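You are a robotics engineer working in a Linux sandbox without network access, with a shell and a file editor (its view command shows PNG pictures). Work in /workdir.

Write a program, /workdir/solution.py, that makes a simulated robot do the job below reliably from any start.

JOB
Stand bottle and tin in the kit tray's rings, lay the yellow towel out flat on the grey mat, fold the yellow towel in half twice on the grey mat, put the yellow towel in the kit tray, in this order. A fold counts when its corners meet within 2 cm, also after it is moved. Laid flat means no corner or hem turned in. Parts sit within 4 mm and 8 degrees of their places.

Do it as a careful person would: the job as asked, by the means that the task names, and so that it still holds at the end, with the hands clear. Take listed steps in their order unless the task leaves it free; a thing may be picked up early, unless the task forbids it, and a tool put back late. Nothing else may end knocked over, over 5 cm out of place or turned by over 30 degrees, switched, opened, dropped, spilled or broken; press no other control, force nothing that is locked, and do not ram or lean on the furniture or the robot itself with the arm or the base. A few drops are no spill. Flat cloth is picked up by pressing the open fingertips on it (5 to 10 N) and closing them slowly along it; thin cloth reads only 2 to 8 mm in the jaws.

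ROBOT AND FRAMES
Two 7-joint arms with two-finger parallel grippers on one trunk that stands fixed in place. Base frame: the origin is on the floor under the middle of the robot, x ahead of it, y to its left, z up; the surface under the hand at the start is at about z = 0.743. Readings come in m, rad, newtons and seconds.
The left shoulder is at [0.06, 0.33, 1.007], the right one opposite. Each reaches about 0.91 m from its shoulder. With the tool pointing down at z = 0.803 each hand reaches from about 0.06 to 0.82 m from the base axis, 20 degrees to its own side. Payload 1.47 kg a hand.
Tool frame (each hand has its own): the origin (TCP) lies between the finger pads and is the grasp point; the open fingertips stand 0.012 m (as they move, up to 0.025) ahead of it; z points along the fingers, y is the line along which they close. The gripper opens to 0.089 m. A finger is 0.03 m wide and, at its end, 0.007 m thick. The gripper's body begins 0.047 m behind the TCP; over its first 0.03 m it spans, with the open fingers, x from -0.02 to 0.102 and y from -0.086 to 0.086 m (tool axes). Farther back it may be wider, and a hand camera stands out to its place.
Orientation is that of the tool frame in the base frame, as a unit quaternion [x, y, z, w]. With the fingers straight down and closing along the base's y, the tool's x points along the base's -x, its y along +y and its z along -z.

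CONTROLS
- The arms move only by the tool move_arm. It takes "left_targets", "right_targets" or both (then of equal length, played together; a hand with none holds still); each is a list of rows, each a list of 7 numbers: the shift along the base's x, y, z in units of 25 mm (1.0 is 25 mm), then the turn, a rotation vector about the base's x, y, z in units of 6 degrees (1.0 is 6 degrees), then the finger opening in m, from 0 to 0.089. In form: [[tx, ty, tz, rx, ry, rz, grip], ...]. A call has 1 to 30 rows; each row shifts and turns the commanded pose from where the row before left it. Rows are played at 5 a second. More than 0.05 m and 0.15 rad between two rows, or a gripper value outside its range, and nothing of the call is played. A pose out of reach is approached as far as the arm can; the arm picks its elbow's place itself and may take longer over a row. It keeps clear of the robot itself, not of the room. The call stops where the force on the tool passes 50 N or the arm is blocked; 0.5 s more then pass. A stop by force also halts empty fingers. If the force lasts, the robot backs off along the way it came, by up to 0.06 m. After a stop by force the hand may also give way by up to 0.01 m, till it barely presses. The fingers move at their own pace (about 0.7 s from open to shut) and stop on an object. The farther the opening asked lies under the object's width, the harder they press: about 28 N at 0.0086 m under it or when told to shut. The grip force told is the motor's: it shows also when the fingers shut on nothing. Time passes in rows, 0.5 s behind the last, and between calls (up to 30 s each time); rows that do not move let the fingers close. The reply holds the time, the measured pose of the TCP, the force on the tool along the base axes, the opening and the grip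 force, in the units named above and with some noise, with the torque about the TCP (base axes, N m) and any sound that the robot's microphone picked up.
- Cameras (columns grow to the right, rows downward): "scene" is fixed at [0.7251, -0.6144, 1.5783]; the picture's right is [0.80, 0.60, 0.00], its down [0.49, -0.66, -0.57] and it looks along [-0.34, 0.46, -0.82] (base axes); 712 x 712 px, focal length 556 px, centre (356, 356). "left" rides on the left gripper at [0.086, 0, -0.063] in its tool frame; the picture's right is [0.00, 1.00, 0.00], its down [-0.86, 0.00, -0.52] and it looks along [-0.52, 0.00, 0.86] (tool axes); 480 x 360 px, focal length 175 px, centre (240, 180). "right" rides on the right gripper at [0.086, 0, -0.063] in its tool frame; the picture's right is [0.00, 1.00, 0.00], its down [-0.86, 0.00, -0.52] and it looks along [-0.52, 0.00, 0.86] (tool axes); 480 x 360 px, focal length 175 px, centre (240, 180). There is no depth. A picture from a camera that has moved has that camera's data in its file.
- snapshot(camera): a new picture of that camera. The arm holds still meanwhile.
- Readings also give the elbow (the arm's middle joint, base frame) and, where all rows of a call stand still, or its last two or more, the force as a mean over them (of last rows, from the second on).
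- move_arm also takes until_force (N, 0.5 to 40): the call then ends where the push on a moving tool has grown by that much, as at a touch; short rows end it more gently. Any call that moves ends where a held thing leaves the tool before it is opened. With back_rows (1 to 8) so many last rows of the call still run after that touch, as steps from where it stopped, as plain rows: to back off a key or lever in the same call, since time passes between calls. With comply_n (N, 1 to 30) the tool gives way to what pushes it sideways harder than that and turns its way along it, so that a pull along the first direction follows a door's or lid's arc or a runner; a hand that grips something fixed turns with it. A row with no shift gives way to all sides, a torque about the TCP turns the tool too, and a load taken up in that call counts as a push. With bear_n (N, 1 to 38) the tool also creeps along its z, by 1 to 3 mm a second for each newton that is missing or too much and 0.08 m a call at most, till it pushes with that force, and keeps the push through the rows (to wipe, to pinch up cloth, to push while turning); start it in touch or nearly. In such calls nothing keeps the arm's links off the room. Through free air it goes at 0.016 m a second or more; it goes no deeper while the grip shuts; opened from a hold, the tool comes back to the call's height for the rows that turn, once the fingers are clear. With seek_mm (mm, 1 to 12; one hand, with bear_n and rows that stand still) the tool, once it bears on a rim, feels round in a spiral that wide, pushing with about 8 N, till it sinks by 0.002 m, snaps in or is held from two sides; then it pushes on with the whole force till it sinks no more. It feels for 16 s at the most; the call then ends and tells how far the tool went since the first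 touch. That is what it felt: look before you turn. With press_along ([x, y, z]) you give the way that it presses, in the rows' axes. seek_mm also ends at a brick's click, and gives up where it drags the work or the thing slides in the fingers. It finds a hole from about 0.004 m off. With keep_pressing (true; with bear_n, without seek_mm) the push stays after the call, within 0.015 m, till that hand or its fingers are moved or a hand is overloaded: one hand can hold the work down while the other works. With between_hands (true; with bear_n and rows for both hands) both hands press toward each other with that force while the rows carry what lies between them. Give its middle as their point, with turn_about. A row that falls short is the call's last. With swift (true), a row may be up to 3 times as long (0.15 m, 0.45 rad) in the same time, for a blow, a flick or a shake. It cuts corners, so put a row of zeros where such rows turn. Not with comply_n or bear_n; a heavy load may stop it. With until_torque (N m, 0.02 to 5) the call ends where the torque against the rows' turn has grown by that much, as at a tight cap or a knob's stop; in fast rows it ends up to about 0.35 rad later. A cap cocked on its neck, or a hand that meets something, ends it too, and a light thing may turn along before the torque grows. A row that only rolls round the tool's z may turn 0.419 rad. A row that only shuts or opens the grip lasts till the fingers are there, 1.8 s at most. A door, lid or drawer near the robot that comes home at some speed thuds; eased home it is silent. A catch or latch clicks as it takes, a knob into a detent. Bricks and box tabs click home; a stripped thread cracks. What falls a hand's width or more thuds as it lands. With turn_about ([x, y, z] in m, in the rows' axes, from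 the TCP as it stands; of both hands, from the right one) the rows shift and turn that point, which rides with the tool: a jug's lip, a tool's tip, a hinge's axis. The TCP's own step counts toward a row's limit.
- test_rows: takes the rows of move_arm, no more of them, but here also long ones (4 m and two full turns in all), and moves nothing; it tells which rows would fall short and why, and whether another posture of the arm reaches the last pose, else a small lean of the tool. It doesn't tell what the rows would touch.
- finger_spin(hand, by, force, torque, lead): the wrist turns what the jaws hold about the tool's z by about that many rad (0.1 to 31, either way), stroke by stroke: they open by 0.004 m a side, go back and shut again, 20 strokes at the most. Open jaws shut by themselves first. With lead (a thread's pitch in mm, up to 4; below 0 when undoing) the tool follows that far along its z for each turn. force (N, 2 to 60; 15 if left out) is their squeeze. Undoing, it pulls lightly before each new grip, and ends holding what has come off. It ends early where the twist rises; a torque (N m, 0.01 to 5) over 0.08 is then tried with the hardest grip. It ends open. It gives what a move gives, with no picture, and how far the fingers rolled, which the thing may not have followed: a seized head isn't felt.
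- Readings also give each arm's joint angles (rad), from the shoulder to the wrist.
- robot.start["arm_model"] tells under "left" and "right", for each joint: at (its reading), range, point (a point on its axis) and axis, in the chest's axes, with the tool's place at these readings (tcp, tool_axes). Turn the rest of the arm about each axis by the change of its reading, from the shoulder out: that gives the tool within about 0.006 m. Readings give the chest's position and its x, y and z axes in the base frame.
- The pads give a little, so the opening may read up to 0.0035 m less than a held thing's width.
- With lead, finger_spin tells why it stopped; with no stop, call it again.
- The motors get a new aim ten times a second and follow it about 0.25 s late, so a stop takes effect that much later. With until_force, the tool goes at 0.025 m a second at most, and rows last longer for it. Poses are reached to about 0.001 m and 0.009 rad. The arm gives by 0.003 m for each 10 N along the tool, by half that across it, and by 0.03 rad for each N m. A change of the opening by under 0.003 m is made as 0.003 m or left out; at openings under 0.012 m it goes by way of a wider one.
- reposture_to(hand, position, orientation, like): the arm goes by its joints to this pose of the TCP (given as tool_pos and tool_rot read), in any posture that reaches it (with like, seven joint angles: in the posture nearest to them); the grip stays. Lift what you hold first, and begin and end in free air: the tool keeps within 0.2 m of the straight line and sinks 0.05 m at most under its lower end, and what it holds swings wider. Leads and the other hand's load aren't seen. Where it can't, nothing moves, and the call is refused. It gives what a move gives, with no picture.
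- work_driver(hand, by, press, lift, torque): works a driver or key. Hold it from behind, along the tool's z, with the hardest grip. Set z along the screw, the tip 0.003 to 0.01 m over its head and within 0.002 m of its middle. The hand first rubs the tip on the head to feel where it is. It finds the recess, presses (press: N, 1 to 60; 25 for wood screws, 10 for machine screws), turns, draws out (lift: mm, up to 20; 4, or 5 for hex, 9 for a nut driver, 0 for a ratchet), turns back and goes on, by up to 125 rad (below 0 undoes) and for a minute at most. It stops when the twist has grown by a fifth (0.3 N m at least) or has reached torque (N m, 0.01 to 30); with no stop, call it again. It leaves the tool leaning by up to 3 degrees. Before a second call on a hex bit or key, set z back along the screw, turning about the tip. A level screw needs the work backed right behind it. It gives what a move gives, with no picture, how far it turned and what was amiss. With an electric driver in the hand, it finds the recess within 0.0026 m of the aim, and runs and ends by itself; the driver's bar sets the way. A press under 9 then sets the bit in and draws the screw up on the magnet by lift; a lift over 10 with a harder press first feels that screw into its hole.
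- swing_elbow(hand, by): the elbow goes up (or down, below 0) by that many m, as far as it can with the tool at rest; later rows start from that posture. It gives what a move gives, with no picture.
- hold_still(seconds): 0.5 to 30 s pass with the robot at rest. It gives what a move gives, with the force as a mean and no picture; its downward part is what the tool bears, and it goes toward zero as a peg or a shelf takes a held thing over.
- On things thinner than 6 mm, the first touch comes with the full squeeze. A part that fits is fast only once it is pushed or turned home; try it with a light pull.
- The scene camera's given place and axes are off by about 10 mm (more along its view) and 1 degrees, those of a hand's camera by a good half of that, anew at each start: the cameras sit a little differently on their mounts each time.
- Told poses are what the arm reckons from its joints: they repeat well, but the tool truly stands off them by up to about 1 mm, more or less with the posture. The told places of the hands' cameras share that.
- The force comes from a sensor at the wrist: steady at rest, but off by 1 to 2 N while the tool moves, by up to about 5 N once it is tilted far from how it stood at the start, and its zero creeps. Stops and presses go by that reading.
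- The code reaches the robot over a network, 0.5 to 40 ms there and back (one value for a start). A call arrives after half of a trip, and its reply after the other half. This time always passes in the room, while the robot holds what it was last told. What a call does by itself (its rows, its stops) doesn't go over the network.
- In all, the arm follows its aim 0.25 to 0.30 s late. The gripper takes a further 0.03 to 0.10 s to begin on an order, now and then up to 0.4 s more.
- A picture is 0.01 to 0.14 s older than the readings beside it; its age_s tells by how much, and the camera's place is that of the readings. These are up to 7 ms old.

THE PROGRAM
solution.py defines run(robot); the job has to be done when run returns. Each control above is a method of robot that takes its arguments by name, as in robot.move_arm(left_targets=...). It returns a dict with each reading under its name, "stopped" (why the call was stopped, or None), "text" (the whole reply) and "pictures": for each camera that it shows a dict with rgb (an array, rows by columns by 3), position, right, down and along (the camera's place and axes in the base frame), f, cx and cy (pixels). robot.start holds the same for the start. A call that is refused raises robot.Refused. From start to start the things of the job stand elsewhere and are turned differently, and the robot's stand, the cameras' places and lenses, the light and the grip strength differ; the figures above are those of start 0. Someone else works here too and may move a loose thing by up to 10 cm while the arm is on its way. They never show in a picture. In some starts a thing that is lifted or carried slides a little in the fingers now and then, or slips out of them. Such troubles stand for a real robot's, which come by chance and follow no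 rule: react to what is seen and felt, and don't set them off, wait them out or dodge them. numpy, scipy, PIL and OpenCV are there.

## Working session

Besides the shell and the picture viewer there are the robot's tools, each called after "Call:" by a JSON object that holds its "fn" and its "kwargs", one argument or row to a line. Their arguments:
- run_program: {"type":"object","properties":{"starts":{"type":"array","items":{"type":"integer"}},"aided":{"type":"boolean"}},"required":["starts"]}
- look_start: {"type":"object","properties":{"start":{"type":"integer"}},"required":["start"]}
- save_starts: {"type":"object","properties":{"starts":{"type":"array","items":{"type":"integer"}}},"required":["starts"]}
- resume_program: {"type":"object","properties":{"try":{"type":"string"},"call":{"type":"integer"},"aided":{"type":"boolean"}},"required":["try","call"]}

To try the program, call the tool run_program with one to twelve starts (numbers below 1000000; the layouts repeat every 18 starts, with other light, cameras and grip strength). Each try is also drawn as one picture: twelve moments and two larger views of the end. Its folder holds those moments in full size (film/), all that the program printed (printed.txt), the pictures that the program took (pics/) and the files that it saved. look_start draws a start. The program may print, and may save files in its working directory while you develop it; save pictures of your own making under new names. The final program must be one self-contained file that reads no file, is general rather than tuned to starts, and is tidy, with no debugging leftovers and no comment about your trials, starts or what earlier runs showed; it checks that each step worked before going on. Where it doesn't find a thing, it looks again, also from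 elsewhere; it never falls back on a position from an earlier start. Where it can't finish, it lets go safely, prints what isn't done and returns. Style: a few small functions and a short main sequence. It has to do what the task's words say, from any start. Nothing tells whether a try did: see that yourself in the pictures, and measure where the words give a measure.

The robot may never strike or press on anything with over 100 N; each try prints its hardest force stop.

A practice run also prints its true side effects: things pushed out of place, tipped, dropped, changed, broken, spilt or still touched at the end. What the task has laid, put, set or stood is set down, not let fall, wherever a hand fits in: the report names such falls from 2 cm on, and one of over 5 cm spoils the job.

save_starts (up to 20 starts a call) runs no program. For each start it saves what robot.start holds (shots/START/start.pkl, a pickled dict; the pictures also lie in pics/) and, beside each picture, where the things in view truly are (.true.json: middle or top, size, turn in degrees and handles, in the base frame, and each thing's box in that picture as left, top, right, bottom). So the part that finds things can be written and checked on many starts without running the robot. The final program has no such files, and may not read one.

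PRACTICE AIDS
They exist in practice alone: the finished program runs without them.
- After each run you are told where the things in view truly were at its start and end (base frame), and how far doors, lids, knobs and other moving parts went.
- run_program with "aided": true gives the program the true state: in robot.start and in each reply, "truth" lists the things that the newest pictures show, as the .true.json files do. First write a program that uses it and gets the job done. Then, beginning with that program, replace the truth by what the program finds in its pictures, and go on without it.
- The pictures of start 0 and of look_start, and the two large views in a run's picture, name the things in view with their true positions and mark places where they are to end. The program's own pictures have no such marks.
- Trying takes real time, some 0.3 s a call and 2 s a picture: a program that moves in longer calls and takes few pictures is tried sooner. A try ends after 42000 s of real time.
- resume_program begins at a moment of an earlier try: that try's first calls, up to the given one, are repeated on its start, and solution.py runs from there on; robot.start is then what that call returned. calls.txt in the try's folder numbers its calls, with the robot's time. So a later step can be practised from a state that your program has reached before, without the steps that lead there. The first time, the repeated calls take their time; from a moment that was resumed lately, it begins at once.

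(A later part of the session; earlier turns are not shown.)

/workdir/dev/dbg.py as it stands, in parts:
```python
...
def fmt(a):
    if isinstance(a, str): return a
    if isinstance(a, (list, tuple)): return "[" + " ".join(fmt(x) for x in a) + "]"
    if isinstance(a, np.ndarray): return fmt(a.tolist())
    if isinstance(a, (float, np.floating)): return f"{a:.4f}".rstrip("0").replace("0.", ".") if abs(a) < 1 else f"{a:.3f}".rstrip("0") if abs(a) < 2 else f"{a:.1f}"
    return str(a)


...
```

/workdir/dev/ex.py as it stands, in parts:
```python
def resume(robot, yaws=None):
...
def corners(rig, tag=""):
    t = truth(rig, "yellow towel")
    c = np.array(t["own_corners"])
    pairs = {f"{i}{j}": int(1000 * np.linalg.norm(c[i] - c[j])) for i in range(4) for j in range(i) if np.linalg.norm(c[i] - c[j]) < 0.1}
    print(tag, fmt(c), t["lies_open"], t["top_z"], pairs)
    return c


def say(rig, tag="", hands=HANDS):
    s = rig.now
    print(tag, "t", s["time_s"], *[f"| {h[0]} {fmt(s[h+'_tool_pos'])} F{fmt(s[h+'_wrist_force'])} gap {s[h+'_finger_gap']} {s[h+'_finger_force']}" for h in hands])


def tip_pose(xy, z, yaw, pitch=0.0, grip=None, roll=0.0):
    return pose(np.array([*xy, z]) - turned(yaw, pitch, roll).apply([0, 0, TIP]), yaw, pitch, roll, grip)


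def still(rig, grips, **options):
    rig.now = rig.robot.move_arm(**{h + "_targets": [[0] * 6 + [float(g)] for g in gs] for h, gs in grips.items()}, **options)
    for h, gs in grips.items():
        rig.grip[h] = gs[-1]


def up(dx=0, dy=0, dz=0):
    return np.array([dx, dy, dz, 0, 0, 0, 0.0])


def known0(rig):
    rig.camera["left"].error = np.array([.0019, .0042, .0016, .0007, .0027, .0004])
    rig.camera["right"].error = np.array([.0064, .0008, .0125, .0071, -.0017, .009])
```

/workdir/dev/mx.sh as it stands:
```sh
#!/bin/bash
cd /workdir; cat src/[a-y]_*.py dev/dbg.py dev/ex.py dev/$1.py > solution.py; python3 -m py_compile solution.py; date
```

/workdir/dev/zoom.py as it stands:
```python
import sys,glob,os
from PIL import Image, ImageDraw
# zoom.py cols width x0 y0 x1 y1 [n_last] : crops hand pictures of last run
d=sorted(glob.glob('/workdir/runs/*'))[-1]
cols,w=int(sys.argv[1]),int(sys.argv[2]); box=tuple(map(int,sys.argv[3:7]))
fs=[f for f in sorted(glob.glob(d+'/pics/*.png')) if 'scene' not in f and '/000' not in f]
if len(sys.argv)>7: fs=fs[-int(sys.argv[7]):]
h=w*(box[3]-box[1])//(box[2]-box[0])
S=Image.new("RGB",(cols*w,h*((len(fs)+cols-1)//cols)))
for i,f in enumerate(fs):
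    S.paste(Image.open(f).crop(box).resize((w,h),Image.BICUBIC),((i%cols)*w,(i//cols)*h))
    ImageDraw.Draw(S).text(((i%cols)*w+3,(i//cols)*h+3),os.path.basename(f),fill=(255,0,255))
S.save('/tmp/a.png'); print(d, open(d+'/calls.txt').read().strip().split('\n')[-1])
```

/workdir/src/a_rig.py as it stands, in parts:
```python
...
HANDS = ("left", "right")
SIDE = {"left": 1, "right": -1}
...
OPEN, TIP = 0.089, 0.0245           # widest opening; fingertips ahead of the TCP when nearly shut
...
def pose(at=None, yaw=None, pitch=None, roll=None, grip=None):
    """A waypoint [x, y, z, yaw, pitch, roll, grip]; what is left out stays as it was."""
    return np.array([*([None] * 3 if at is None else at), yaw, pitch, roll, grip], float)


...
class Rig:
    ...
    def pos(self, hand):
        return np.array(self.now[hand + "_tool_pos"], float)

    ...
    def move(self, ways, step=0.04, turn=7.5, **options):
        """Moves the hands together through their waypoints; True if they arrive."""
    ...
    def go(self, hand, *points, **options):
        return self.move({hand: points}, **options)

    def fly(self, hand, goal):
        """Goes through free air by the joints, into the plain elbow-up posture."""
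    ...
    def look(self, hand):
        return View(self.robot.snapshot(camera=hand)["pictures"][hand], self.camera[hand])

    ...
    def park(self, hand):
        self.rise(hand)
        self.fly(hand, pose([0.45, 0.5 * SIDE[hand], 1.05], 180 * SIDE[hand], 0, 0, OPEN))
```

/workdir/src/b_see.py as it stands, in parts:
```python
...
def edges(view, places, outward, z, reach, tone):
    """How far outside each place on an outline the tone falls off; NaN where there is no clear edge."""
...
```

View /tmp/a.png

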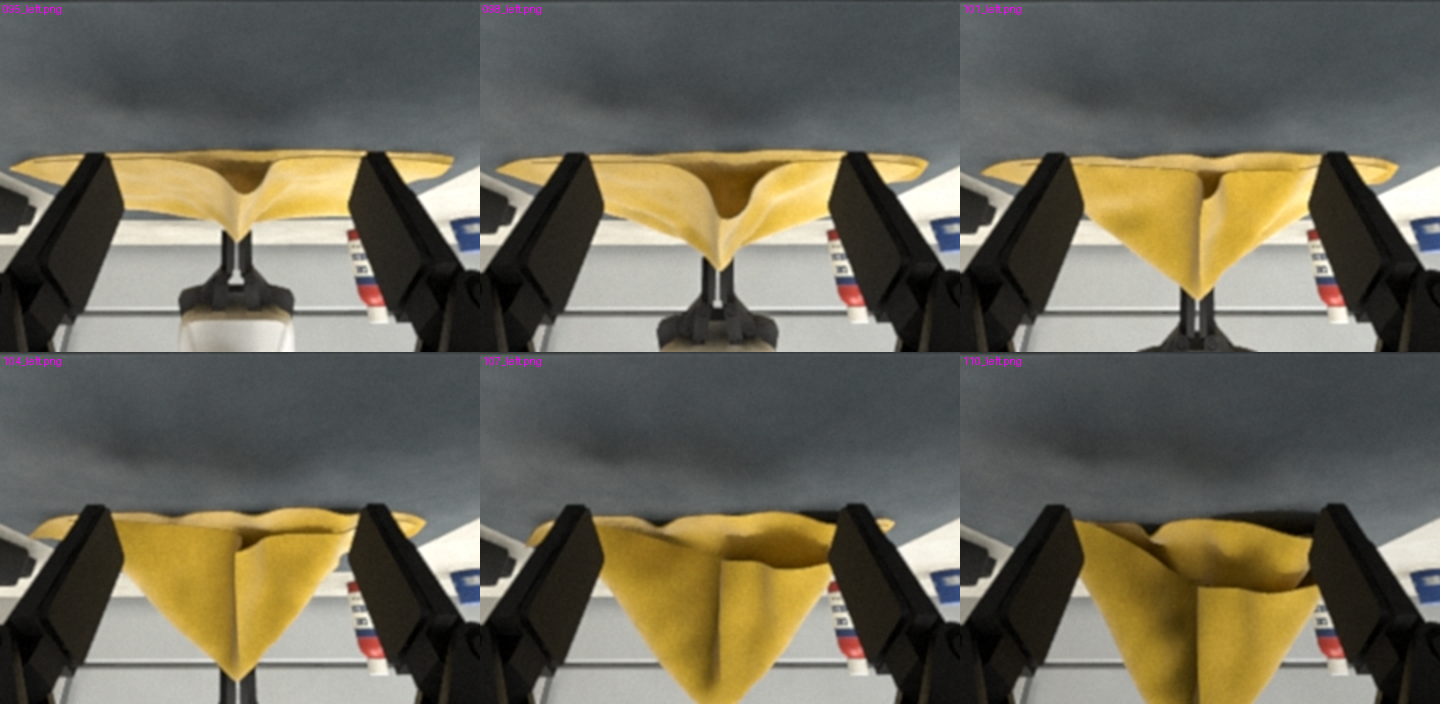

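```bash
cd /workdir && cat > dev/x5.py <<'EOF'
def run(robot):
    rig = resume(robot); known0(rig)
    y = -0.0925; xe = 0.322; xs = 0.470
    def edge():
        ys = y + np.array([-0.03, -0.015, 0, 0.015, 0.03])
        e = xe - edges(rig.look("left"), np.c_[np.full(5, xe), ys], np.array([[-1.0, 0]]), 0.7445, 0.025, yellowness)
        print("edge", fmt(e)); return np.median(e)
    rig.go("right", tip_pose([xs - 0.012, y], 0.746 + 0.015, -180, 18, 0), step=0.01, turn=4)
    e = edge()
    xl = e - 0.015 + 0.008
    L = tip_pose([xl, y], 0.7445, 0, 0, 0.04)
    rig.go("left", L + up(dz=0.02), L + up(dz=0.002), step=0.016)
    still(rig, {"left": [0.04] * 4}, bear_n=7)
    say(rig, "press"); rig.look("left")
    still(rig, {"left": [0.031, 0.022, 0.013, 0, 0]}, bear_n=7)
    say(rig, "shut"); corners(rig); rig.look("left")
    def both(dy, dz):
        return tip_pose([xl, y + dy], 0.746 + dz, 0, 0, 0), tip_pose([xs - 0.012, y + dy], 0.746 + dz, -180, 6, 0)
    def path(ps): return dict(zip(HANDS, zip(*[both(*p) for p in ps])))
    rig.move(path(((0, 0.03), (0, 0.08), (0.03, 0.157), (0.06, 0.157))), step=0.03)
    say(rig, "up"); corners(rig); rig.look("left")
    rig.move(path(((0.04, 0.13), (-0.04, 0.062), (-0.08, 0.022), (-0.105, 0.009))), step=0.025)
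    say(rig, "down"); corners(rig)
    still(rig, {h: [0.03] for h in HANDS})
    rig.move({h: [pose(rig.pos(h) + [-0.01 * SIDE[h], -0.01, 0.03]), pose(rig.pos(h) + [-0.03 * SIDE[h], -0.01, 0.1])] for h in HANDS})
    rig.park("left")
    rig.go("right", pose([0.40, y - 0.05, 0.87], -180, -10, 0, OPEN))
    corners(rig, "end"); rig.look("right")
EOF
dev/mx.sh x5
```

```text
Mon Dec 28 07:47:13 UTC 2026
```

Call:
{"fn": "resume_program", "kwargs": {
  "try": "029_start0",
  "call": 65,
  "aided": true
}}

```text
start 0: the program ran to its end; ended at 122 s after 24 calls; force stops 0; side effects: none; picture: runs/031_start0/film.png
truly, at the start (base frame, m): polish bottle middle [0.681, 0.111, 0.801], turned -45.0 degrees; wax tin middle [0.585, 0.234, 0.76], turned -76.0 degrees; yellow towel middle [0.304, 0.205, 0.758], its own corners [[0.215, 0.309, 0.759], [0.288, 0.253, 0.741], [0.276, 0.049, 0.744], [0.428, 0.167, 0.741]], 32% lying open; grey mat top [0.395, -0.095, 0.743], turned -90.0 degrees; kit tray top [0.348, -0.413, 0.744], turned -90.0 degrees; kit tray middle [0.381, -0.413, 0.757], turned -90.0 degrees
truly, at the end (base frame, m): polish bottle middle [0.681, 0.111, 0.801], turned -45.0 degrees; wax tin middle [0.585, 0.234, 0.76], turned -76.0 degrees; yellow towel middle [0.421, -0.121, 0.752], its own corners [[0.322, -0.065, 0.744], [0.328, -0.074, 0.744], [0.45, -0.109, 0.747], [0.419, -0.025, 0.748]], 31% lying open; grey mat top [0.395, -0.095, 0.743], turned -90.0 degrees; kit tray top [0.348, -0.413, 0.744], turned -90.0 degrees; kit tray middle [0.381, -0.413, 0.757], turned -90.0 degrees
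edge [.3282 .3269 .3258 .3262 .3256]
press t 102.6 | l [.3195 -.0932 .7695] F[-.6 1.2 7.7] gap 0.0399 1.0 | r [.4643 -.0933 .7815] F[-.5 -.1 .1] gap 0.002 28.2
shut t 105.3 | l [.3196 -.095 .7701] F[-.3 -.5 6.9] gap 0.0015 27.9 | r [.4643 -.0933 .7815] F[-.6 .1 .] gap 0.002 27.6
 [[.323 .033 .744] [.327 -.214 .744] [.339 -.241 .752] [.337 .05 .748]] 0.46 0.776 {'21': 30, '30': 22}
up t 107.5 | l [.3183 -.03 .9227] F[.1 .6 -.3] gap 0.0015 28.6 | r [.4607 -.0334 .9281] F[-.1 .2 -.1] gap 0.002 27.8
 [[.34 -.017 .764] [.348 -.021 .771] [.448 -.108 .751] [.41 -.023 .744]] 0.15 0.917 {'10': 11, '30': 73, '31': 67, '32': 93}
down t 110.5 | l [.3198 -.1975 .7798] F[. -.3 .2] gap 0.0015 27.6 | r [.4602 -.1964 .7796] F[.2 1.6 2.8] gap 0.002 27.6
 [[.324 -.066 .744] [.328 -.074 .744] [.45 -.109 .748] [.419 -.025 .749]] 0.29 0.796 {'10': 8, '32': 89}
end [[.322 -.065 .744] [.328 -.074 .744] [.45 -.109 .747] [.419 -.025 .748]] 0.31 0.792 {'10': 10, '32': 89}
```

```bash
cd /workdir && cat runs/031_start0/log.txt; python3 dev/zoom.py 3 480 60 60 420 330 5
```

```text
   !! 114.5 left hand  : row 1 (row 1: the arm would meet the other arm; short by 0.011 m and 0.0 rad)
refused left [.45 .5 1.05 180.0 . . .09] it found no way there; nothing moved
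/workdir/runs/031_start0 88 121.9 s snapshot
```

View /tmp/a.png

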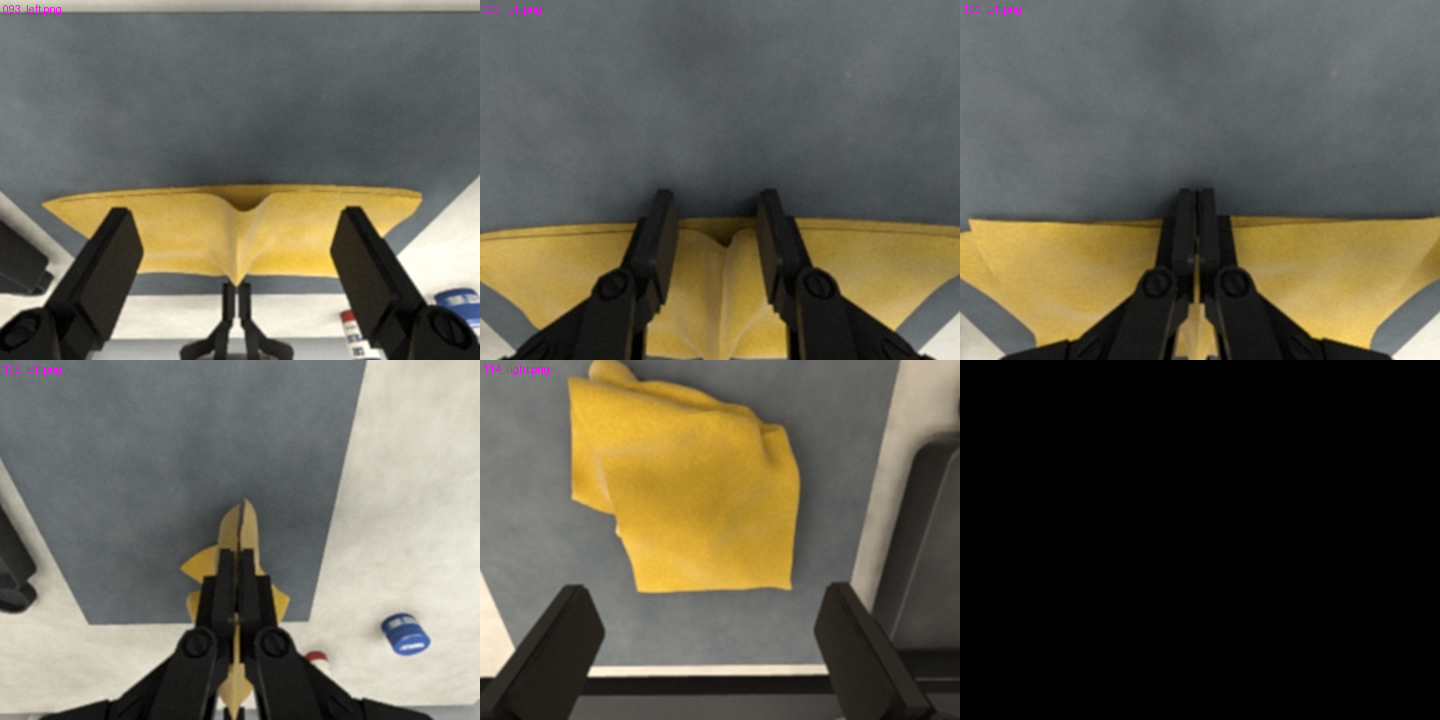

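```bash
cd /workdir && cat > dev/x6.py <<'EOF'
def run(robot):
    rig = resume(robot); known0(rig)
    y = -0.0925; xe = 0.3257; xs = 0.470
    xr = xs - 0.028; xl = xe - 0.015 + 0.008
    R = tip_pose([xr, y], 0.746, -180, 0, 0.04)
    rig.go("right", R + up(dz=0.03))
    rig.fly("left", tip_pose([xe - 0.05, y], 0.79, 0, 12, 0.04))
    rig.go("right", R + up(dz=0.003), step=0.016)
    still(rig, {"right": [0.04] * 4}, bear_n=6)
    still(rig, {"right": [0.031, 0.022, 0.013, 0, 0]}, bear_n=6)
    rig.go("right", tip_pose([xr, y], 0.746 + 0.012, -180, 18, 0), step=0.01, turn=4)
    say(rig, "shut"); corners(rig); rig.look("left")
    L = tip_pose([xl, y], 0.7445, 0, 0, 0.04)
    rig.go("left", L + up(dz=0.02), L + up(dz=0.002), step=0.016)
    still(rig, {"left": [0.04] * 4}, bear_n=3, keep_pressing=True)
    say(rig, "press"); rig.look("left")
    rig.go("right", tip_pose([xr + 0.015, y], 0.746 + 0.012, -180, 18, 0), step=0.005)
    say(rig, "pulled"); corners(rig); rig.look("left")
    still(rig, {"left": [0.04, 0.04, 0.031, 0.022, 0.013, 0, 0]}, bear_n=7)
    say(rig, "shut"); corners(rig); rig.look("left")
EOF
dev/mx.sh x6
```

```text
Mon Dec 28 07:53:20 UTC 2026
```

Call:
{"fn": "resume_program", "kwargs": {
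  "try": "017_start0",
  "call": 54,
  "aided": true
}}

```text
start 0: the program ran to its end; ended at 104 s after 22 calls; force stops 0; side effects: polishing towel is still touched; picture: runs/032_start0/film.png
truly, at the start (base frame, m): polish bottle middle [0.681, 0.111, 0.801], turned -45.0 degrees; wax tin middle [0.585, 0.234, 0.76], turned -76.0 degrees; yellow towel middle [0.304, 0.205, 0.758], its own corners [[0.215, 0.309, 0.759], [0.288, 0.253, 0.741], [0.276, 0.049, 0.744], [0.428, 0.167, 0.741]], 32% lying open; grey mat top [0.395, -0.095, 0.743], turned -90.0 degrees; kit tray top [0.348, -0.413, 0.744], turned -90.0 degrees; kit tray middle [0.381, -0.413, 0.757], turned -90.0 degrees
truly, at the end (base frame, m): polish bottle middle [0.681, 0.111, 0.801], turned -45.0 degrees; wax tin middle [0.585, 0.234, 0.76], turned -76.0 degrees; yellow towel middle [0.403, -0.094, 0.748], its own corners [[0.322, 0.019, 0.744], [0.327, -0.204, 0.744], [0.335, -0.235, 0.752], [0.338, 0.046, 0.749]], 47% lying open; grey mat top [0.395, -0.095, 0.743], turned -90.0 degrees; kit tray top [0.348, -0.413, 0.744], turned -90.0 degrees; kit tray middle [0.381, -0.413, 0.757], turned -90.0 degrees
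shut t 97.2 | l [.2724 -.0925 .8146] F[.2 .1 .3] gap 0.0399 0.1 | r [.4475 -.093 .778] F[-.2 .2 -.2] gap 0.002 27.5
 [[.331 .045 .747] [.334 -.227 .746] [.332 -.243 .751] [.335 .05 .745]] 0.47 0.778 {'21': 16, '30': 6}
press t 100.3 | l [.3195 -.0928 .7695] F[-.8 1.1 4.5] gap 0.0399 0.1 | r [.4478 -.0931 .7783] F[-.6 -.2 -.4] gap 0.002 28.1
pulled t 101.6 | l [.3197 -.0922 .77] F[2.0 .1 3.3] gap 0.0399 0.0 | r [.4629 -.093 .7803] F[-3.9 -.2 -.8] gap 0.0024 27.9
 [[.334 .039 .748] [.337 -.223 .746] [.334 -.239 .753] [.337 .049 .747]] 0.48 0.773 {'21': 17, '30': 10}
shut t 104.4 | l [.3188 -.0919 .7674] F[-1.7 3.7 9.1] gap 0.0 22.9 | r [.4648 -.0926 .7815] F[-.6 .5 -.2] gap 0.002 27.8
 [[.322 .019 .744] [.327 -.204 .744] [.335 -.235 .752] [.338 .046 .749]] 0.47 0.778 {'21': 33, '30': 31}
```

```bash
cd /workdir && cat runs/032_start0/log.txt; tail -1 runs/032_start0/calls.txt; python3 dev/zoom.py 2 600 0 150 480 350 4
```

```text
refused left [.27 -.09 .81 . 12.0 . .04] it found no way there; nothing moved
75 104.4 s snapshot
/workdir/runs/032_start0 75 104.4 s snapshot
```

View /tmp/a.png

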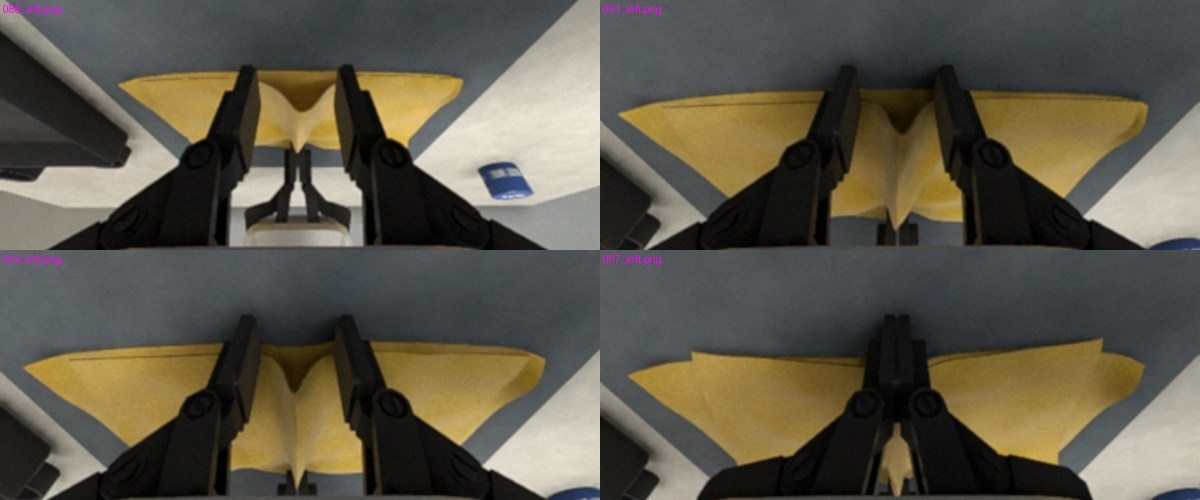

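```bash
cd /workdir && grep -n "" runs/032_start0/calls.txt | sed -n 55,68p; cat > dev/x7.py <<'EOF'
def run(robot):
    rig = resume(robot); known0(rig)
    y = -0.0925; xe = 0.3257; xs = 0.470
    xr = xs - 0.028
    rig.go("left", tip_pose([xe + 0.0, y], 0.80, 0, 0, OPEN))
    for dx, dz, p in ((0.01, 0.012, 18), (0.02, 0.015, 18), (0.03, 0.02, 18), (0.03, 0.04, 18), (0.01, 0.04, 10), (0, 0.012, 5)):
        rig.go("right", tip_pose([xr + dx, y], 0.746 + dz, -180, p, 0), step=0.01, turn=4)
        corners(rig); rig.look("left")
EOF
dev/mx.sh x7
```

```text
55:55 80.9 s hold_still
56:56 80.9 s snapshot
57:57 81.0 s snapshot
58:58 82.2 s move_arm
59:59 88.7 s move_arm
60:60 90.8 s move_arm
61:61 91.7 s move_arm
62:62 93.1 s move_arm
63:63 95.6 s move_arm
64:64 97.2 s move_arm
65:65 97.2 s snapshot
66:66 97.2 s snapshot
67:67 98.9 s move_arm
68:68 100.3 s move_arm
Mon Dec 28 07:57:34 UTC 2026
```

Call:
{"fn": "resume_program", "kwargs": {
  "try": "032_start0",
  "call": 64,
  "aided": true
}}

```text
start 0: the program ran to its end; ended at 107 s after 22 calls; force stops 0; side effects: polishing towel is still touched; picture: runs/033_start0/film.png
truly, at the start (base frame, m): polish bottle middle [0.681, 0.111, 0.801], turned -45.0 degrees; wax tin middle [0.585, 0.234, 0.76], turned -76.0 degrees; yellow towel middle [0.304, 0.205, 0.758], its own corners [[0.215, 0.309, 0.759], [0.288, 0.253, 0.741], [0.276, 0.049, 0.744], [0.428, 0.167, 0.741]], 32% lying open; grey mat top [0.395, -0.095, 0.743], turned -90.0 degrees; kit tray top [0.348, -0.413, 0.744], turned -90.0 degrees; kit tray middle [0.381, -0.413, 0.757], turned -90.0 degrees
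truly, at the end (base frame, m): polish bottle middle [0.681, 0.111, 0.801], turned -45.0 degrees; wax tin middle [0.585, 0.234, 0.76], turned -76.0 degrees; yellow towel middle [0.417, -0.094, 0.751], its own corners [[0.344, 0.015, 0.746], [0.354, -0.206, 0.746], [0.351, -0.222, 0.752], [0.348, 0.026, 0.747]], 39% lying open; grey mat top [0.395, -0.095, 0.743], turned -90.0 degrees; kit tray top [0.348, -0.413, 0.744], turned -90.0 degrees; kit tray middle [0.381, -0.413, 0.757], turned -90.0 degrees
 [[.332 .037 .747] [.337 -.22 .746] [.335 -.237 .752] [.336 .047 .747]] 0.48 0.786 {'21': 18, '30': 10}
 [[.335 .028 .747] [.343 -.214 .746] [.34 -.231 .752] [.339 .039 .747]] 0.46 0.79 {'21': 18, '30': 11}
 [[.339 .021 .747] [.35 -.209 .746] [.346 -.225 .752] [.343 .031 .747]] 0.46 0.794 {'21': 17, '30': 10}
 [[.344 .015 .747] [.355 -.204 .746] [.351 -.223 .752] [.348 .026 .747]] 0.43 0.807 {'21': 20, '30': 11}
 [[.344 .015 .746] [.354 -.204 .746] [.351 -.223 .751] [.348 .026 .747]] 0.41 0.803 {'21': 19, '30': 11}
 [[.344 .015 .746] [.354 -.206 .746] [.351 -.222 .752] [.348 .026 .747]] 0.39 0.777 {'21': 17, '30': 11}
```

```bash
cd /workdir && cat runs/033_start0/log.txt; python3 dev/zoom.py 3 480 40 110 440 310 6
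```

```text
/workdir/runs/033_start0 86 106.9 s snapshot
```

View /tmp/a.png

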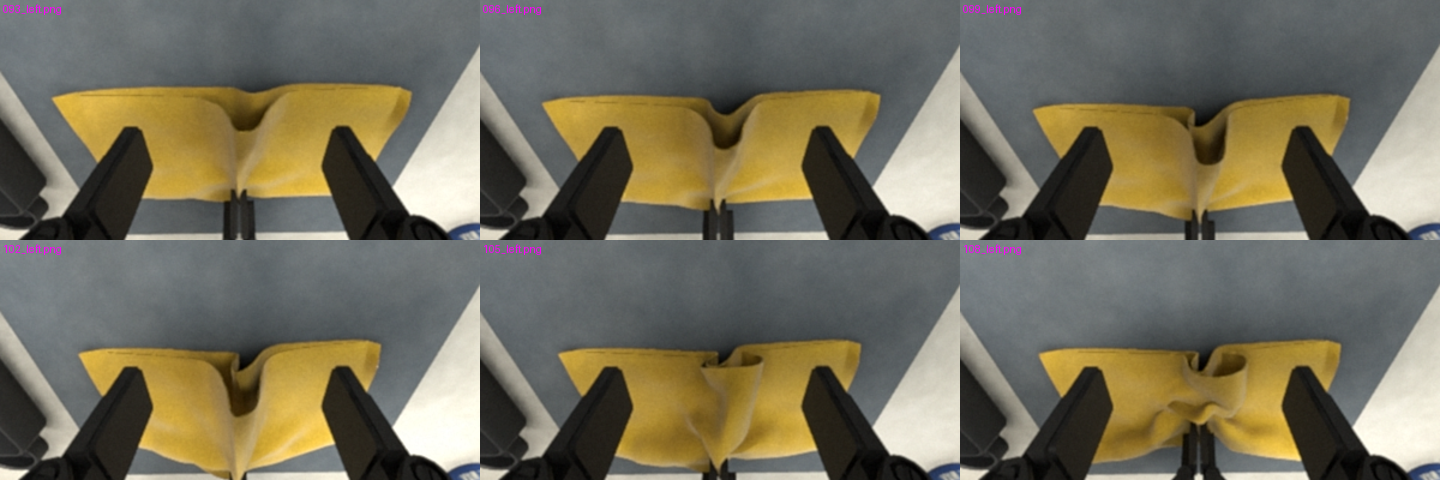

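```bash
cd /workdir && cat > dev/x8.py <<'EOF'
def run(robot):
    rig = resume(robot); known0(rig)
    y = -0.0925; xe = 0.3257; xs = 0.470
    xr = xs - 0.012
    rig.go("left", tip_pose([xe + 0.0, y], 0.80, 0, 0, OPEN))
    for dx in (0.015, 0.03, 0.04):
        rig.go("right", tip_pose([xr + dx, y], 0.746 + 0.008, -180, 8, 0), step=0.01, turn=4)
        c = corners(rig); v = rig.look("left")
    xr += dx; y = c[:, 1].mean()
    xl = xr - 0.122
    L = tip_pose([xl, y], 0.747, 0, 8, 0.06)
    rig.go("left", L + up(dz=0.04), L, step=0.016); rig.look("left")
    still(rig, {"left": [0.05, 0.04, 0.03, 0.02, 0.013, 0, 0]})
    say(rig, "shut"); corners(rig); rig.look("left")
    def both(dy, dz):
        return tip_pose([xl, y + dy], 0.746 + dz, 0, 8, 0), tip_pose([xr, y + dy], 0.746 + dz, -180, 8, 0)
    def path(ps): return dict(zip(HANDS, zip(*[both(*p) for p in ps])))
    rig.move(path(((0, 0.03), (0, 0.08), (0.03, 0.157), (0.06, 0.157))), step=0.03)
    say(rig, "up"); corners(rig); rig.look("left")
    rig.move(path(((0.04, 0.13), (-0.04, 0.062), (-0.08, 0.022), (-0.105, 0.009))), step=0.025)
    say(rig, "down"); corners(rig)
    still(rig, {h: [0.03] for h in HANDS})
    rig.move({h: [pose(rig.pos(h) + [-0.01 * SIDE[h], -0.01, 0.03]), pose(rig.pos(h) + [-0.04 * SIDE[h], -0.01, 0.1])] for h in HANDS})
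    rig.go("left", pose([0.3, 0.25, 0.95]))
    rig.go("right", pose([0.42, y - 0.05, 0.87], -180, -10, 0, OPEN))
    corners(rig, "end"); rig.look("right")
EOF
dev/mx.sh x8
```

```text
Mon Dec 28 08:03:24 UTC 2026
```

Call:
{"fn": "resume_program", "kwargs": {
  "try": "029_start0",
  "call": 65,
  "aided": true
}}

```text
start 0: the program ran to its end; ended at 127 s after 29 calls; force stops 0; side effects: none; picture: runs/034_start0/film.png
truly, at the start (base frame, m): polish bottle middle [0.681, 0.111, 0.801], turned -45.0 degrees; wax tin middle [0.585, 0.234, 0.76], turned -76.0 degrees; yellow towel middle [0.304, 0.205, 0.758], its own corners [[0.215, 0.309, 0.759], [0.288, 0.253, 0.741], [0.276, 0.049, 0.744], [0.428, 0.167, 0.741]], 32% lying open; grey mat top [0.395, -0.095, 0.743], turned -90.0 degrees; kit tray top [0.348, -0.413, 0.744], turned -90.0 degrees; kit tray middle [0.381, -0.413, 0.757], turned -90.0 degrees
truly, at the end (base frame, m): polish bottle middle [0.681, 0.111, 0.801], turned -45.0 degrees; wax tin middle [0.585, 0.234, 0.76], turned -76.0 degrees; yellow towel middle [0.424, -0.156, 0.751], its own corners [[0.33, -0.113, 0.744], [0.357, -0.111, 0.744], [0.356, -0.088, 0.744], [0.35, -0.086, 0.75]], 28% lying open; grey mat top [0.395, -0.095, 0.743], turned -90.0 degrees; kit tray top [0.348, -0.413, 0.744], turned -90.0 degrees; kit tray middle [0.381, -0.413, 0.757], turned -90.0 degrees
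 [[.338 .041 .749] [.343 -.226 .747] [.34 -.237 .751] [.338 .045 .745]] 0.48 0.771 {'21': 12, '30': 5}
 [[.344 .031 .749] [.354 -.218 .747] [.351 -.228 .751] [.343 .035 .745]] 0.45 0.779 {'21': 11, '30': 5}
 [[.348 .024 .749] [.359 -.213 .747] [.356 -.223 .751] [.348 .028 .745]] 0.45 0.78 {'21': 11, '30': 5}
shut t 112.5 | l [.3731 -.0962 .7727] F[1.3 -1.3 3.0] gap 0.0048 7.4 | r [.501 -.0925 .7781] F[-.9 -.3 .] gap 0.002 28.3
 [[.327 -.017 .744] [.349 -.193 .745] [.351 -.21 .753] [.345 .012 .749]] 0.43 0.788 {'21': 18, '30': 34}
up t 115.3 | l [.3724 -.0371 .9261] F[.7 -.2 .1] gap 0.0048 7.4 | r [.5022 -.0378 .9274] F[-.4 -.2 .3] gap 0.002 27.8
 [[.339 -.047 .811] [.355 -.047 .8] [.356 -.056 .783] [.359 -.039 .783]] 0.09 0.942 {'10': 19, '20': 33, '21': 19, '30': 35, '31': 19, '32': 17}
down t 119.6 | l [.3732 -.2004 .7806] F[.6 2.2 3.3] gap 0.0044 28.4 | r [.5014 -.1983 .7791] F[-.8 .6 1.2] gap 0.002 27.7
 [[.329 -.117 .744] [.357 -.111 .744] [.356 -.088 .744] [.35 -.087 .749]] 0.24 0.796 {'10': 28, '20': 39, '21': 23, '30': 36, '31': 25, '32': 7}
end [[.33 -.113 .744] [.357 -.111 .744] [.356 -.088 .744] [.35 -.086 .75]] 0.28 0.775 {'10': 27, '20': 36, '21': 23, '30': 34, '31': 26, '32': 8}
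```

```bash
cd /workdir && cat runs/034_start0/log.txt; python3 dev/zoom.py 4 380 60 70 420 340 7
```

```text
   !! 99.0 left hand  : row 2 (row 2: the arm would meet the other arm; short by 0.014 m and 0.07 rad)
/workdir/runs/034_start0 94 127.1 s snapshot
```

View /tmp/a.png

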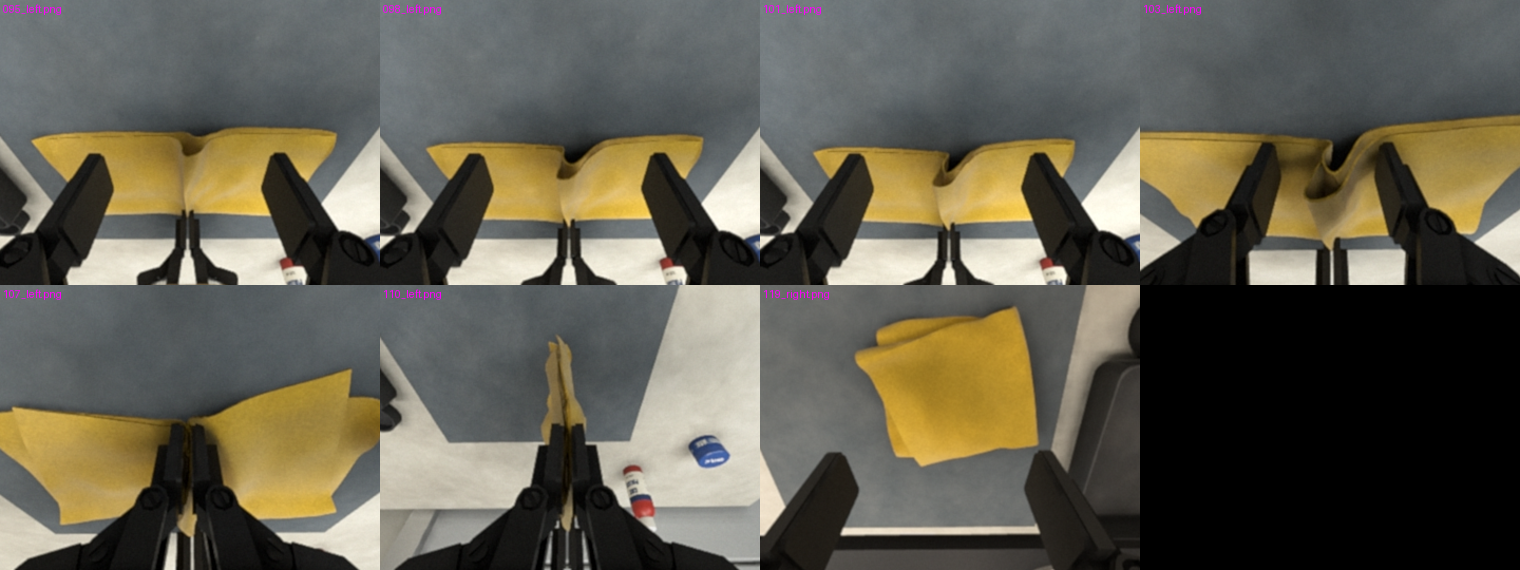

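```bash
cd /workdir && cat > dev/x9.py <<'EOF'
def slide(rig, hand, shift, count, grip, **options):
    rig.now = rig.robot.move_arm(**{hand + "_targets": [[*(np.array(shift) / count / 0.025).tolist(), 0, 0, 0, 0, grip]] * count}, **options)


def run(robot):
    rig = resume(robot); known0(rig)
    y = -0.0925; xe = 0.3257; xs = 0.470
    xr = xs - 0.035
    R = tip_pose([xr, y], 0.746, -180, 0, 0.04)
    rig.go("right", R + up(dz=0.03))
    rig.fly("left", tip_pose([xe - 0.03, y + 0.2], 0.85, 0, 12, OPEN))
    rig.go("left", tip_pose([xe - 0.02, y], 0.78, 0, 12, OPEN))
    rig.go("right", R + up(dz=0.003), step=0.016); rig.look("left")
    still(rig, {"right": [0.04] * 4}, bear_n=5)
    for k in range(3):
        slide(rig, "right", [0.008, 0], 2, 0.04, bear_n=5, keep_pressing=True)
        say(rig, "drag", ["right"]); corners(rig); rig.look("left")
    slide(rig, "right", [-0.024, 0], 6, 0.04, bear_n=5, keep_pressing=True)
    say(rig, "back", ["right"]); corners(rig); rig.look("left")
EOF
dev/mx.sh x9
```

```text
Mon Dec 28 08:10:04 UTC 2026
```

Call:
{"fn": "resume_program", "kwargs": {
  "try": "017_start0",
  "call": 54,
  "aided": true
}}

```text
start 0: the program ran to its end; ended at 97 s after 22 calls; force stops 0; side effects: polishing towel is still touched; picture: runs/035_start0/film.png
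truly, at the start (base frame, m): polish bottle middle [0.681, 0.111, 0.801], turned -45.0 degrees; wax tin middle [0.585, 0.234, 0.76], turned -76.0 degrees; yellow towel middle [0.304, 0.205, 0.758], its own corners [[0.215, 0.309, 0.759], [0.288, 0.253, 0.741], [0.276, 0.049, 0.744], [0.428, 0.167, 0.741]], 32% lying open; grey mat top [0.395, -0.095, 0.743], turned -90.0 degrees; kit tray top [0.348, -0.413, 0.744], turned -90.0 degrees; kit tray middle [0.381, -0.413, 0.757], turned -90.0 degrees
truly, at the end (base frame, m): polish bottle middle [0.681, 0.111, 0.801], turned -45.0 degrees; wax tin middle [0.585, 0.234, 0.76], turned -76.0 degrees; yellow towel middle [0.403, -0.093, 0.746], its own corners [[0.335, 0.056, 0.744], [0.335, -0.232, 0.748], [0.332, -0.239, 0.749], [0.335, 0.046, 0.744]], 48% lying open; grey mat top [0.395, -0.095, 0.743], turned -90.0 degrees; kit tray top [0.348, -0.413, 0.744], turned -90.0 degrees; kit tray middle [0.381, -0.413, 0.757], turned -90.0 degrees
drag t 93.6 | r [.4422 -.0921 .7687] F[-4.3 -1.1 6.4] gap 0.0408 0.8
 [[.331 .056 .745] [.328 -.233 .748] [.327 -.242 .752] [.332 .05 .744]] 0.5 0.752 {'21': 9, '30': 6}
drag t 94.5 | r [.4491 -.092 .7686] F[-5.8 -.3 6.8] gap 0.0405 0.2
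 [[.333 .053 .748] [.331 -.229 .747] [.328 -.24 .753] [.333 .05 .744]] 0.53 0.754 {'21': 12, '30': 5}
drag t 95.5 | r [.4576 -.092 .7689] F[-4.5 -.9 4.6] gap 0.0405 0.4
 [[.337 .048 .749] [.337 -.226 .747] [.332 -.237 .752] [.335 .046 .744]] 0.5 0.756 {'21': 13, '30': 5}
back t 97.3 | r [.4377 -.0923 .7686] F[3.0 -.2 5.1] gap 0.0405 0.3
 [[.335 .056 .744] [.335 -.232 .748] [.332 -.239 .749] [.335 .046 .744]] 0.48 0.757 {'21': 7, '30': 10}
```

```bash
cd /workdir && cat runs/035_start0/log.txt; python3 dev/zoom.py 2 640 0 150 480 320 5
```

```text
/workdir/runs/035_start0 76 97.3 s snapshot
```

View /tmp/a.png

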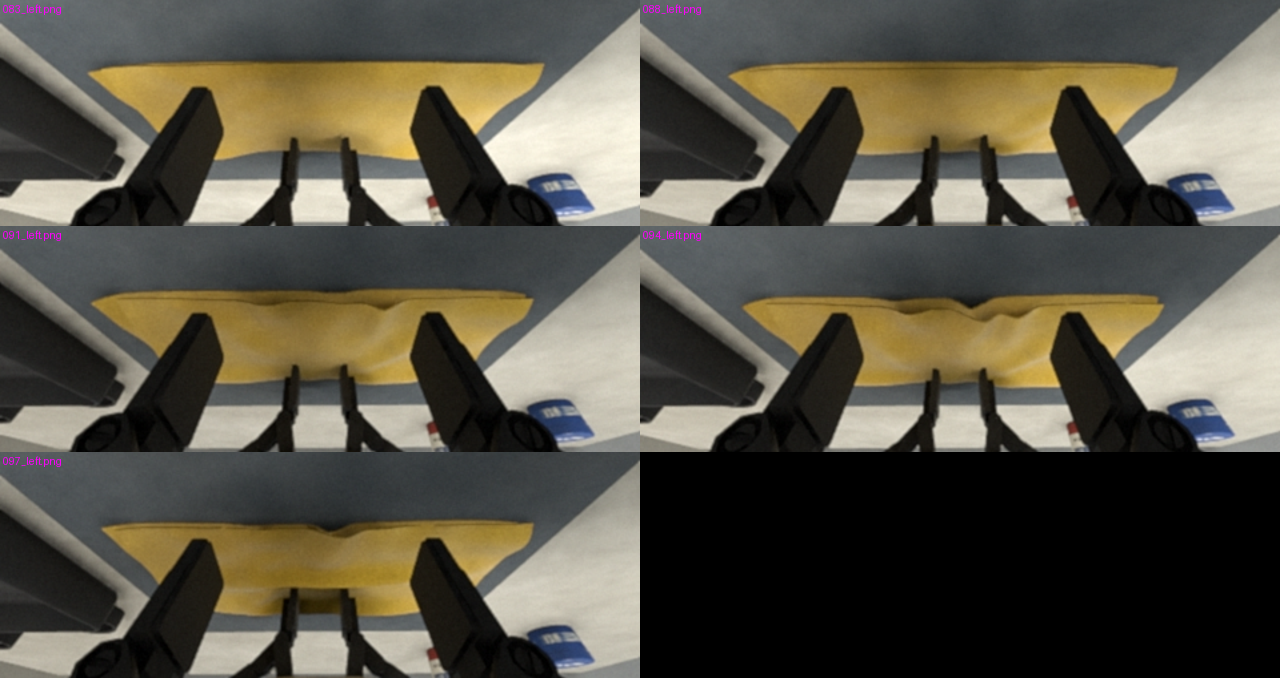

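```bash
cd /workdir && for r in 012 013 014 015; do echo == $r; cut -c1-220 runs/${r}_start0/printed.txt; done; cat dev/e6.py; ls runs/014_start0/pics
```

```text
== 012
   towel [[0.232, 0.06, 0.744], [0.226, -0.23, 0.744], [0.522, -0.24, 0.744], [0.52, 0.038, 0.752]] 0.99 0.759
shut t 64.0 | l [0.25 0.047 0.769] F[2.3 -0.6 1.2] gap 0.0 22.8 | r [0.25 -0.216 0.769] F[-0.7 0.1 1.3] gap 0.0015 27.9
   towel [[0.234, 0.058, 0.744], [0.251, -0.228, 0.744], [0.513, -0.252, 0.744], [0.52, 0.036, 0.753]] 0.96 0.759
over t 67.0 | l [0.497 0.027 0.777] F[0.8 -0.4 0.2] gap 0.0 22.9 | r [0.497 -0.236 0.778] F[-0.2 -0.6 0.9] gap 0.0015 27.8
   towel [[0.272, -0.089, 0.744], [0.498, -0.248, 0.753], [0.513, -0.252, 0.744], [0.514, 0.039, 0.753]] 0.58 0.778
   towel [[0.267, -0.088, 0.744], [0.483, -0.24, 0.763], [0.513, -0.252, 0.744], [0.515, 0.039, 0.753]] 0.59 0.778
== 013
   towel [[0.232, 0.06, 0.744], [0.226, -0.23, 0.744], [0.522, -0.24, 0.744], [0.52, 0.038, 0.752]] 0.99 0.759
press t 64.2 | l [0.244 0.047 0.769] F[0.2 1.7 5.7] gap 0.036 0.6 | r [0.235 -0.216 0.768] F[0.2 -2.0 6.3] gap 0.0364 0.6
shut t 65.3 | l [0.26 0.046 0.769] F[1.4 0.9 5.4] gap 0.0027 7.0 | r [0.252 -0.216 0.768] F[1.2 10.5 26.5] gap 0.0024 5.7
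   towel [[0.259, 0.059, 0.744], [0.252, -0.229, 0.743], [0.513, -0.25, 0.744], [0.517, 0.038, 0.754]] 0.91 0.758
over t 68.4 | l [0.492 0.028 0.777] F[0.2 -1.4 0.8] gap 0.0027 6.8 | r [0.491 -0.232 0.778] F[0.7 -0.2 1.3] gap 0.0024 6.3
   towel [[0.491, 0.04, 0.751], [0.49, -0.246, 0.753], [0.513, -0.251, 0.744], [0.521, 0.038, 0.749]] 0.47 0.765
   towel [[0.519, 0.025, 0.773], [0.502, -0.247, 0.757], [0.512, -0.251, 0.744], [0.52, 0.039, 0.749]] 0.49 0.773
   towel [[0.545, 0.032, 0.757], [0.527, -0.249, 0.756], [0.512, -0.251, 0.744], [0.521, 0.039, 0.744]] 0.51 0.758
== 014
   towel [[0.545, 0.032, 0.757], [0.527, -0.249, 0.756], [0.512, -0.251, 0.744], [0.521, 0.039, 0.744]] 0.51 0.758
pressed t 77.6 | l [0.543 0.022 0.769] F[-1.8 1.1 5.3] gap 0.0 21.8 | r [0.525 -0.239 0.769] F[-2.1 -0.7 5.3] gap 0.0 23.0
   towel [[0.547, 0.033, 0.751], [0.527, -0.248, 0.752], [0.512, -0.252, 0.744], [0.521, 0.039, 0.744]] 0.51 0.758
press t 85.7 | r [0.466 0.028 0.768] F[-1.4 -1.3 7.4] gap 0.0444 2.0
shut t 87.0 | r [0.466 0.01 0.769] F[0.0 3.8 5.0] gap 0.0056 20.5
   towel [[0.534, 0.03, 0.777], [0.527, -0.248, 0.752], [0.512, -0.252, 0.744], [0.515, 0.035, 0.75]] 0.47 0.777
over t 90.0 | l [0.35 0.301 0.996] F[0.3 -0.3 0.1] gap 0.0887 0.3 | r [0.459 -0.23 0.78] F[0.5 0.0 0.9] gap 0.0053 20.1
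   towel [[0.532, -0.246, 0.785], [0.526, -0.248, 0.754], [0.512, -0.252, 0.744], [0.506, -0.205, 0.763]] 0.24 0.786
   towel [[0.538, -0.264, 0.746], [0.527, -0.25, 0.751], [0.512, -0.252, 0.744], [0.514, -0.252, 0.763]] 0.28 0.766
== 015
   towel [[0.538, -0.264, 0.746], [0.527, -0.25, 0.751], [0.512, -0.252, 0.744], [0.514, -0.252, 0.763]] 0.28 0.766
   towel [[0.541, -0.264, 0.744], [0.529, -0.251, 0.748], [0.512, -0.252, 0.744], [0.51, -0.253, 0.759]] 0.28 0.765
press t 103.7 | r [0.45 -0.121 0.768] F[-1.9 -0.6 6.9] gap 0.0508 1.1
shut t 105.8 | r [0.452 -0.143 0.771] F[1.2 3.4 5.2] gap 0.0036 11.3
   towel [[0.542, -0.265, 0.744], [0.529, -0.251, 0.748], [0.512, -0.252, 0.744], [0.515, -0.248, 0.758]] 0.25 0.769
over t 109.9 | l [0.349 0.301 0.997] F[0.1 -0.2 -0.1] gap 0.0887 0.1 | r [0.345 -0.493 0.946] F[0.4 0.0 -0.1] gap 0.0036 11.1
   towel [[0.411, -0.483, 0.79], [0.42, -0.483, 0.797], [0.405, -0.47, 0.79], [0.404, -0.515, 0.816]] 0.09 0.94
down t 113.3 | l [0.349 0.301 0.997] F[0.0 0.0 0.2] gap 0.0887 0.1 | r [0.348 -0.365 0.781] F[-0.4 0.0 0.2] gap 0.0036 12.0
   towel [[0.425, -0.492, 0.752], [0.421, -0.485, 0.755], [0.408, -0.468, 0.745], [0.406, -0.467, 0.77]] 0.22 0.775
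   towel [[0.425, -0.492, 0.751], [0.421, -0.485, 0.754], [0.408, -0.468, 0.745], [0.406, -0.467, 0.77]] 0.23 0.776
def run(robot):
    robot.start = robot.hold_still(seconds=0.5)
    b = Bot(robot)
    t=b.towel(); c=np.array(t["own_corners"])[:,:2]
    R={"left":tool(270),"right":tool(-270)}
    pl=(c[0]+c[3])/2+[0,-0.012]; pr=(c[1]+c[2])/2+[0,0.016]
    b.pinch2({"left":(pl,R["left"]),"right":(pr,R["right"])},g=0.04)
    b.towel()
    P={"left":pl,"right":pr}
    b.path({h:[([*P[h],0.85],R[h],None),([P[h][0]-0.04,P[h][1],0.925],R[h],None),([P[h][0]-0.08,P[h][1],0.925],R[h],None)] for h in HANDS},step=0.03)
    b.show("up"); b.towel(); b.snap("right")
    b.path({h:[([P[h][0]+dx,P[h][1],z],R[h],None) for dx,z in ((-0.06,0.90),(0.02,0.83),(0.06,0.79),(0.085,0.775))] for h in HANDS},step=0.025)
    b.show("down"); b.towel()
    b.still({"left":[0.06],"right":[0.06]})
    b.path({"left":[([pl[0]+0.085,pl[1],0.86],None,None),([0.35,0.3,1.0],None,0.089)],"right":[([pr[0]+0.085,pr[1],0.86],None,None),([0.42,-0.095,0.9],tool(-180,-10),0.089)]})
    spread(b.towel()); b.snap("right")
073_scene.json
073_scene.png
075_scene.json
075_scene.png
081_scene.json
081_scene.png
082_right.json
082_right.png
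088_right.json
088_right.png
089_scene.json
089_scene.png
091_right.json
091_right.png
092_scene.json
092_scene.png
095_right.json
095_right.png
096_scene.json
096_scene.png
```

```bash
cd /workdir && cat > dev/x10.py <<'EOF'
def run(robot):
    rig = resume(robot); known0(rig)
    y = -0.0925; xe = 0.3257; xs = 0.470
    xr = xs - 0.012
    rig.go("left", tip_pose([xe - 0.03, y], 0.78, 0, 20, OPEN))
    for dx in (0.0, 0.02, 0.04):
        rig.go("right", tip_pose([xr + dx, y], 0.746 + 0.005, -180, -10, 0), step=0.01, turn=4)
        c = corners(rig); v = rig.look("left")
    xr += dx; y = c[:, 1].mean()
    xl = xr - 0.128
    rig.go("right", tip_pose([xr, y], 0.746 + 0.005, -180, 3, 0), step=0.01, turn=4); corners(rig)
    L = tip_pose([xl, y], 0.752, 0, 10, 0.05)
    rig.go("left", L + up(dz=0.04), L, step=0.016); rig.look("left")
    still(rig, {"left": [0.04, 0.03, 0.02, 0.013, 0, 0]})
    say(rig, "shut"); corners(rig); rig.look("left")
    def both(dy, dz):
        return tip_pose([xl, y + dy], 0.746 + dz, 0, 10, 0), tip_pose([xr, y + dy], 0.746 + dz, -180, 3, 0)
    def path(ps): return dict(zip(HANDS, zip(*[both(*p) for p in ps])))
    rig.move(path(((0, 0.03), (0, 0.08), (0.03, 0.157), (0.06, 0.157))), step=0.03)
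    say(rig, "up"); corners(rig); rig.look("left")
    rig.move(path(((0.04, 0.13), (-0.04, 0.062), (-0.08, 0.022), (-0.105, 0.009))), step=0.025)
    say(rig, "down"); corners(rig)
    still(rig, {h: [0.03] for h in HANDS})
    rig.move({h: [pose(rig.pos(h) + [-0.01 * SIDE[h], -0.01, 0.03]), pose(rig.pos(h) + [-0.04 * SIDE[h], -0.01, 0.1])] for h in HANDS})
    rig.go("left", pose([0.3, 0.25, 0.95]))
    rig.go("right", pose([0.42, y - 0.05, 0.87], -180, -10, 0, OPEN))
    corners(rig, "end"); rig.look("right")
EOF
dev/mx.sh x10
```

```text
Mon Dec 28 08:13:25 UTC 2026
```

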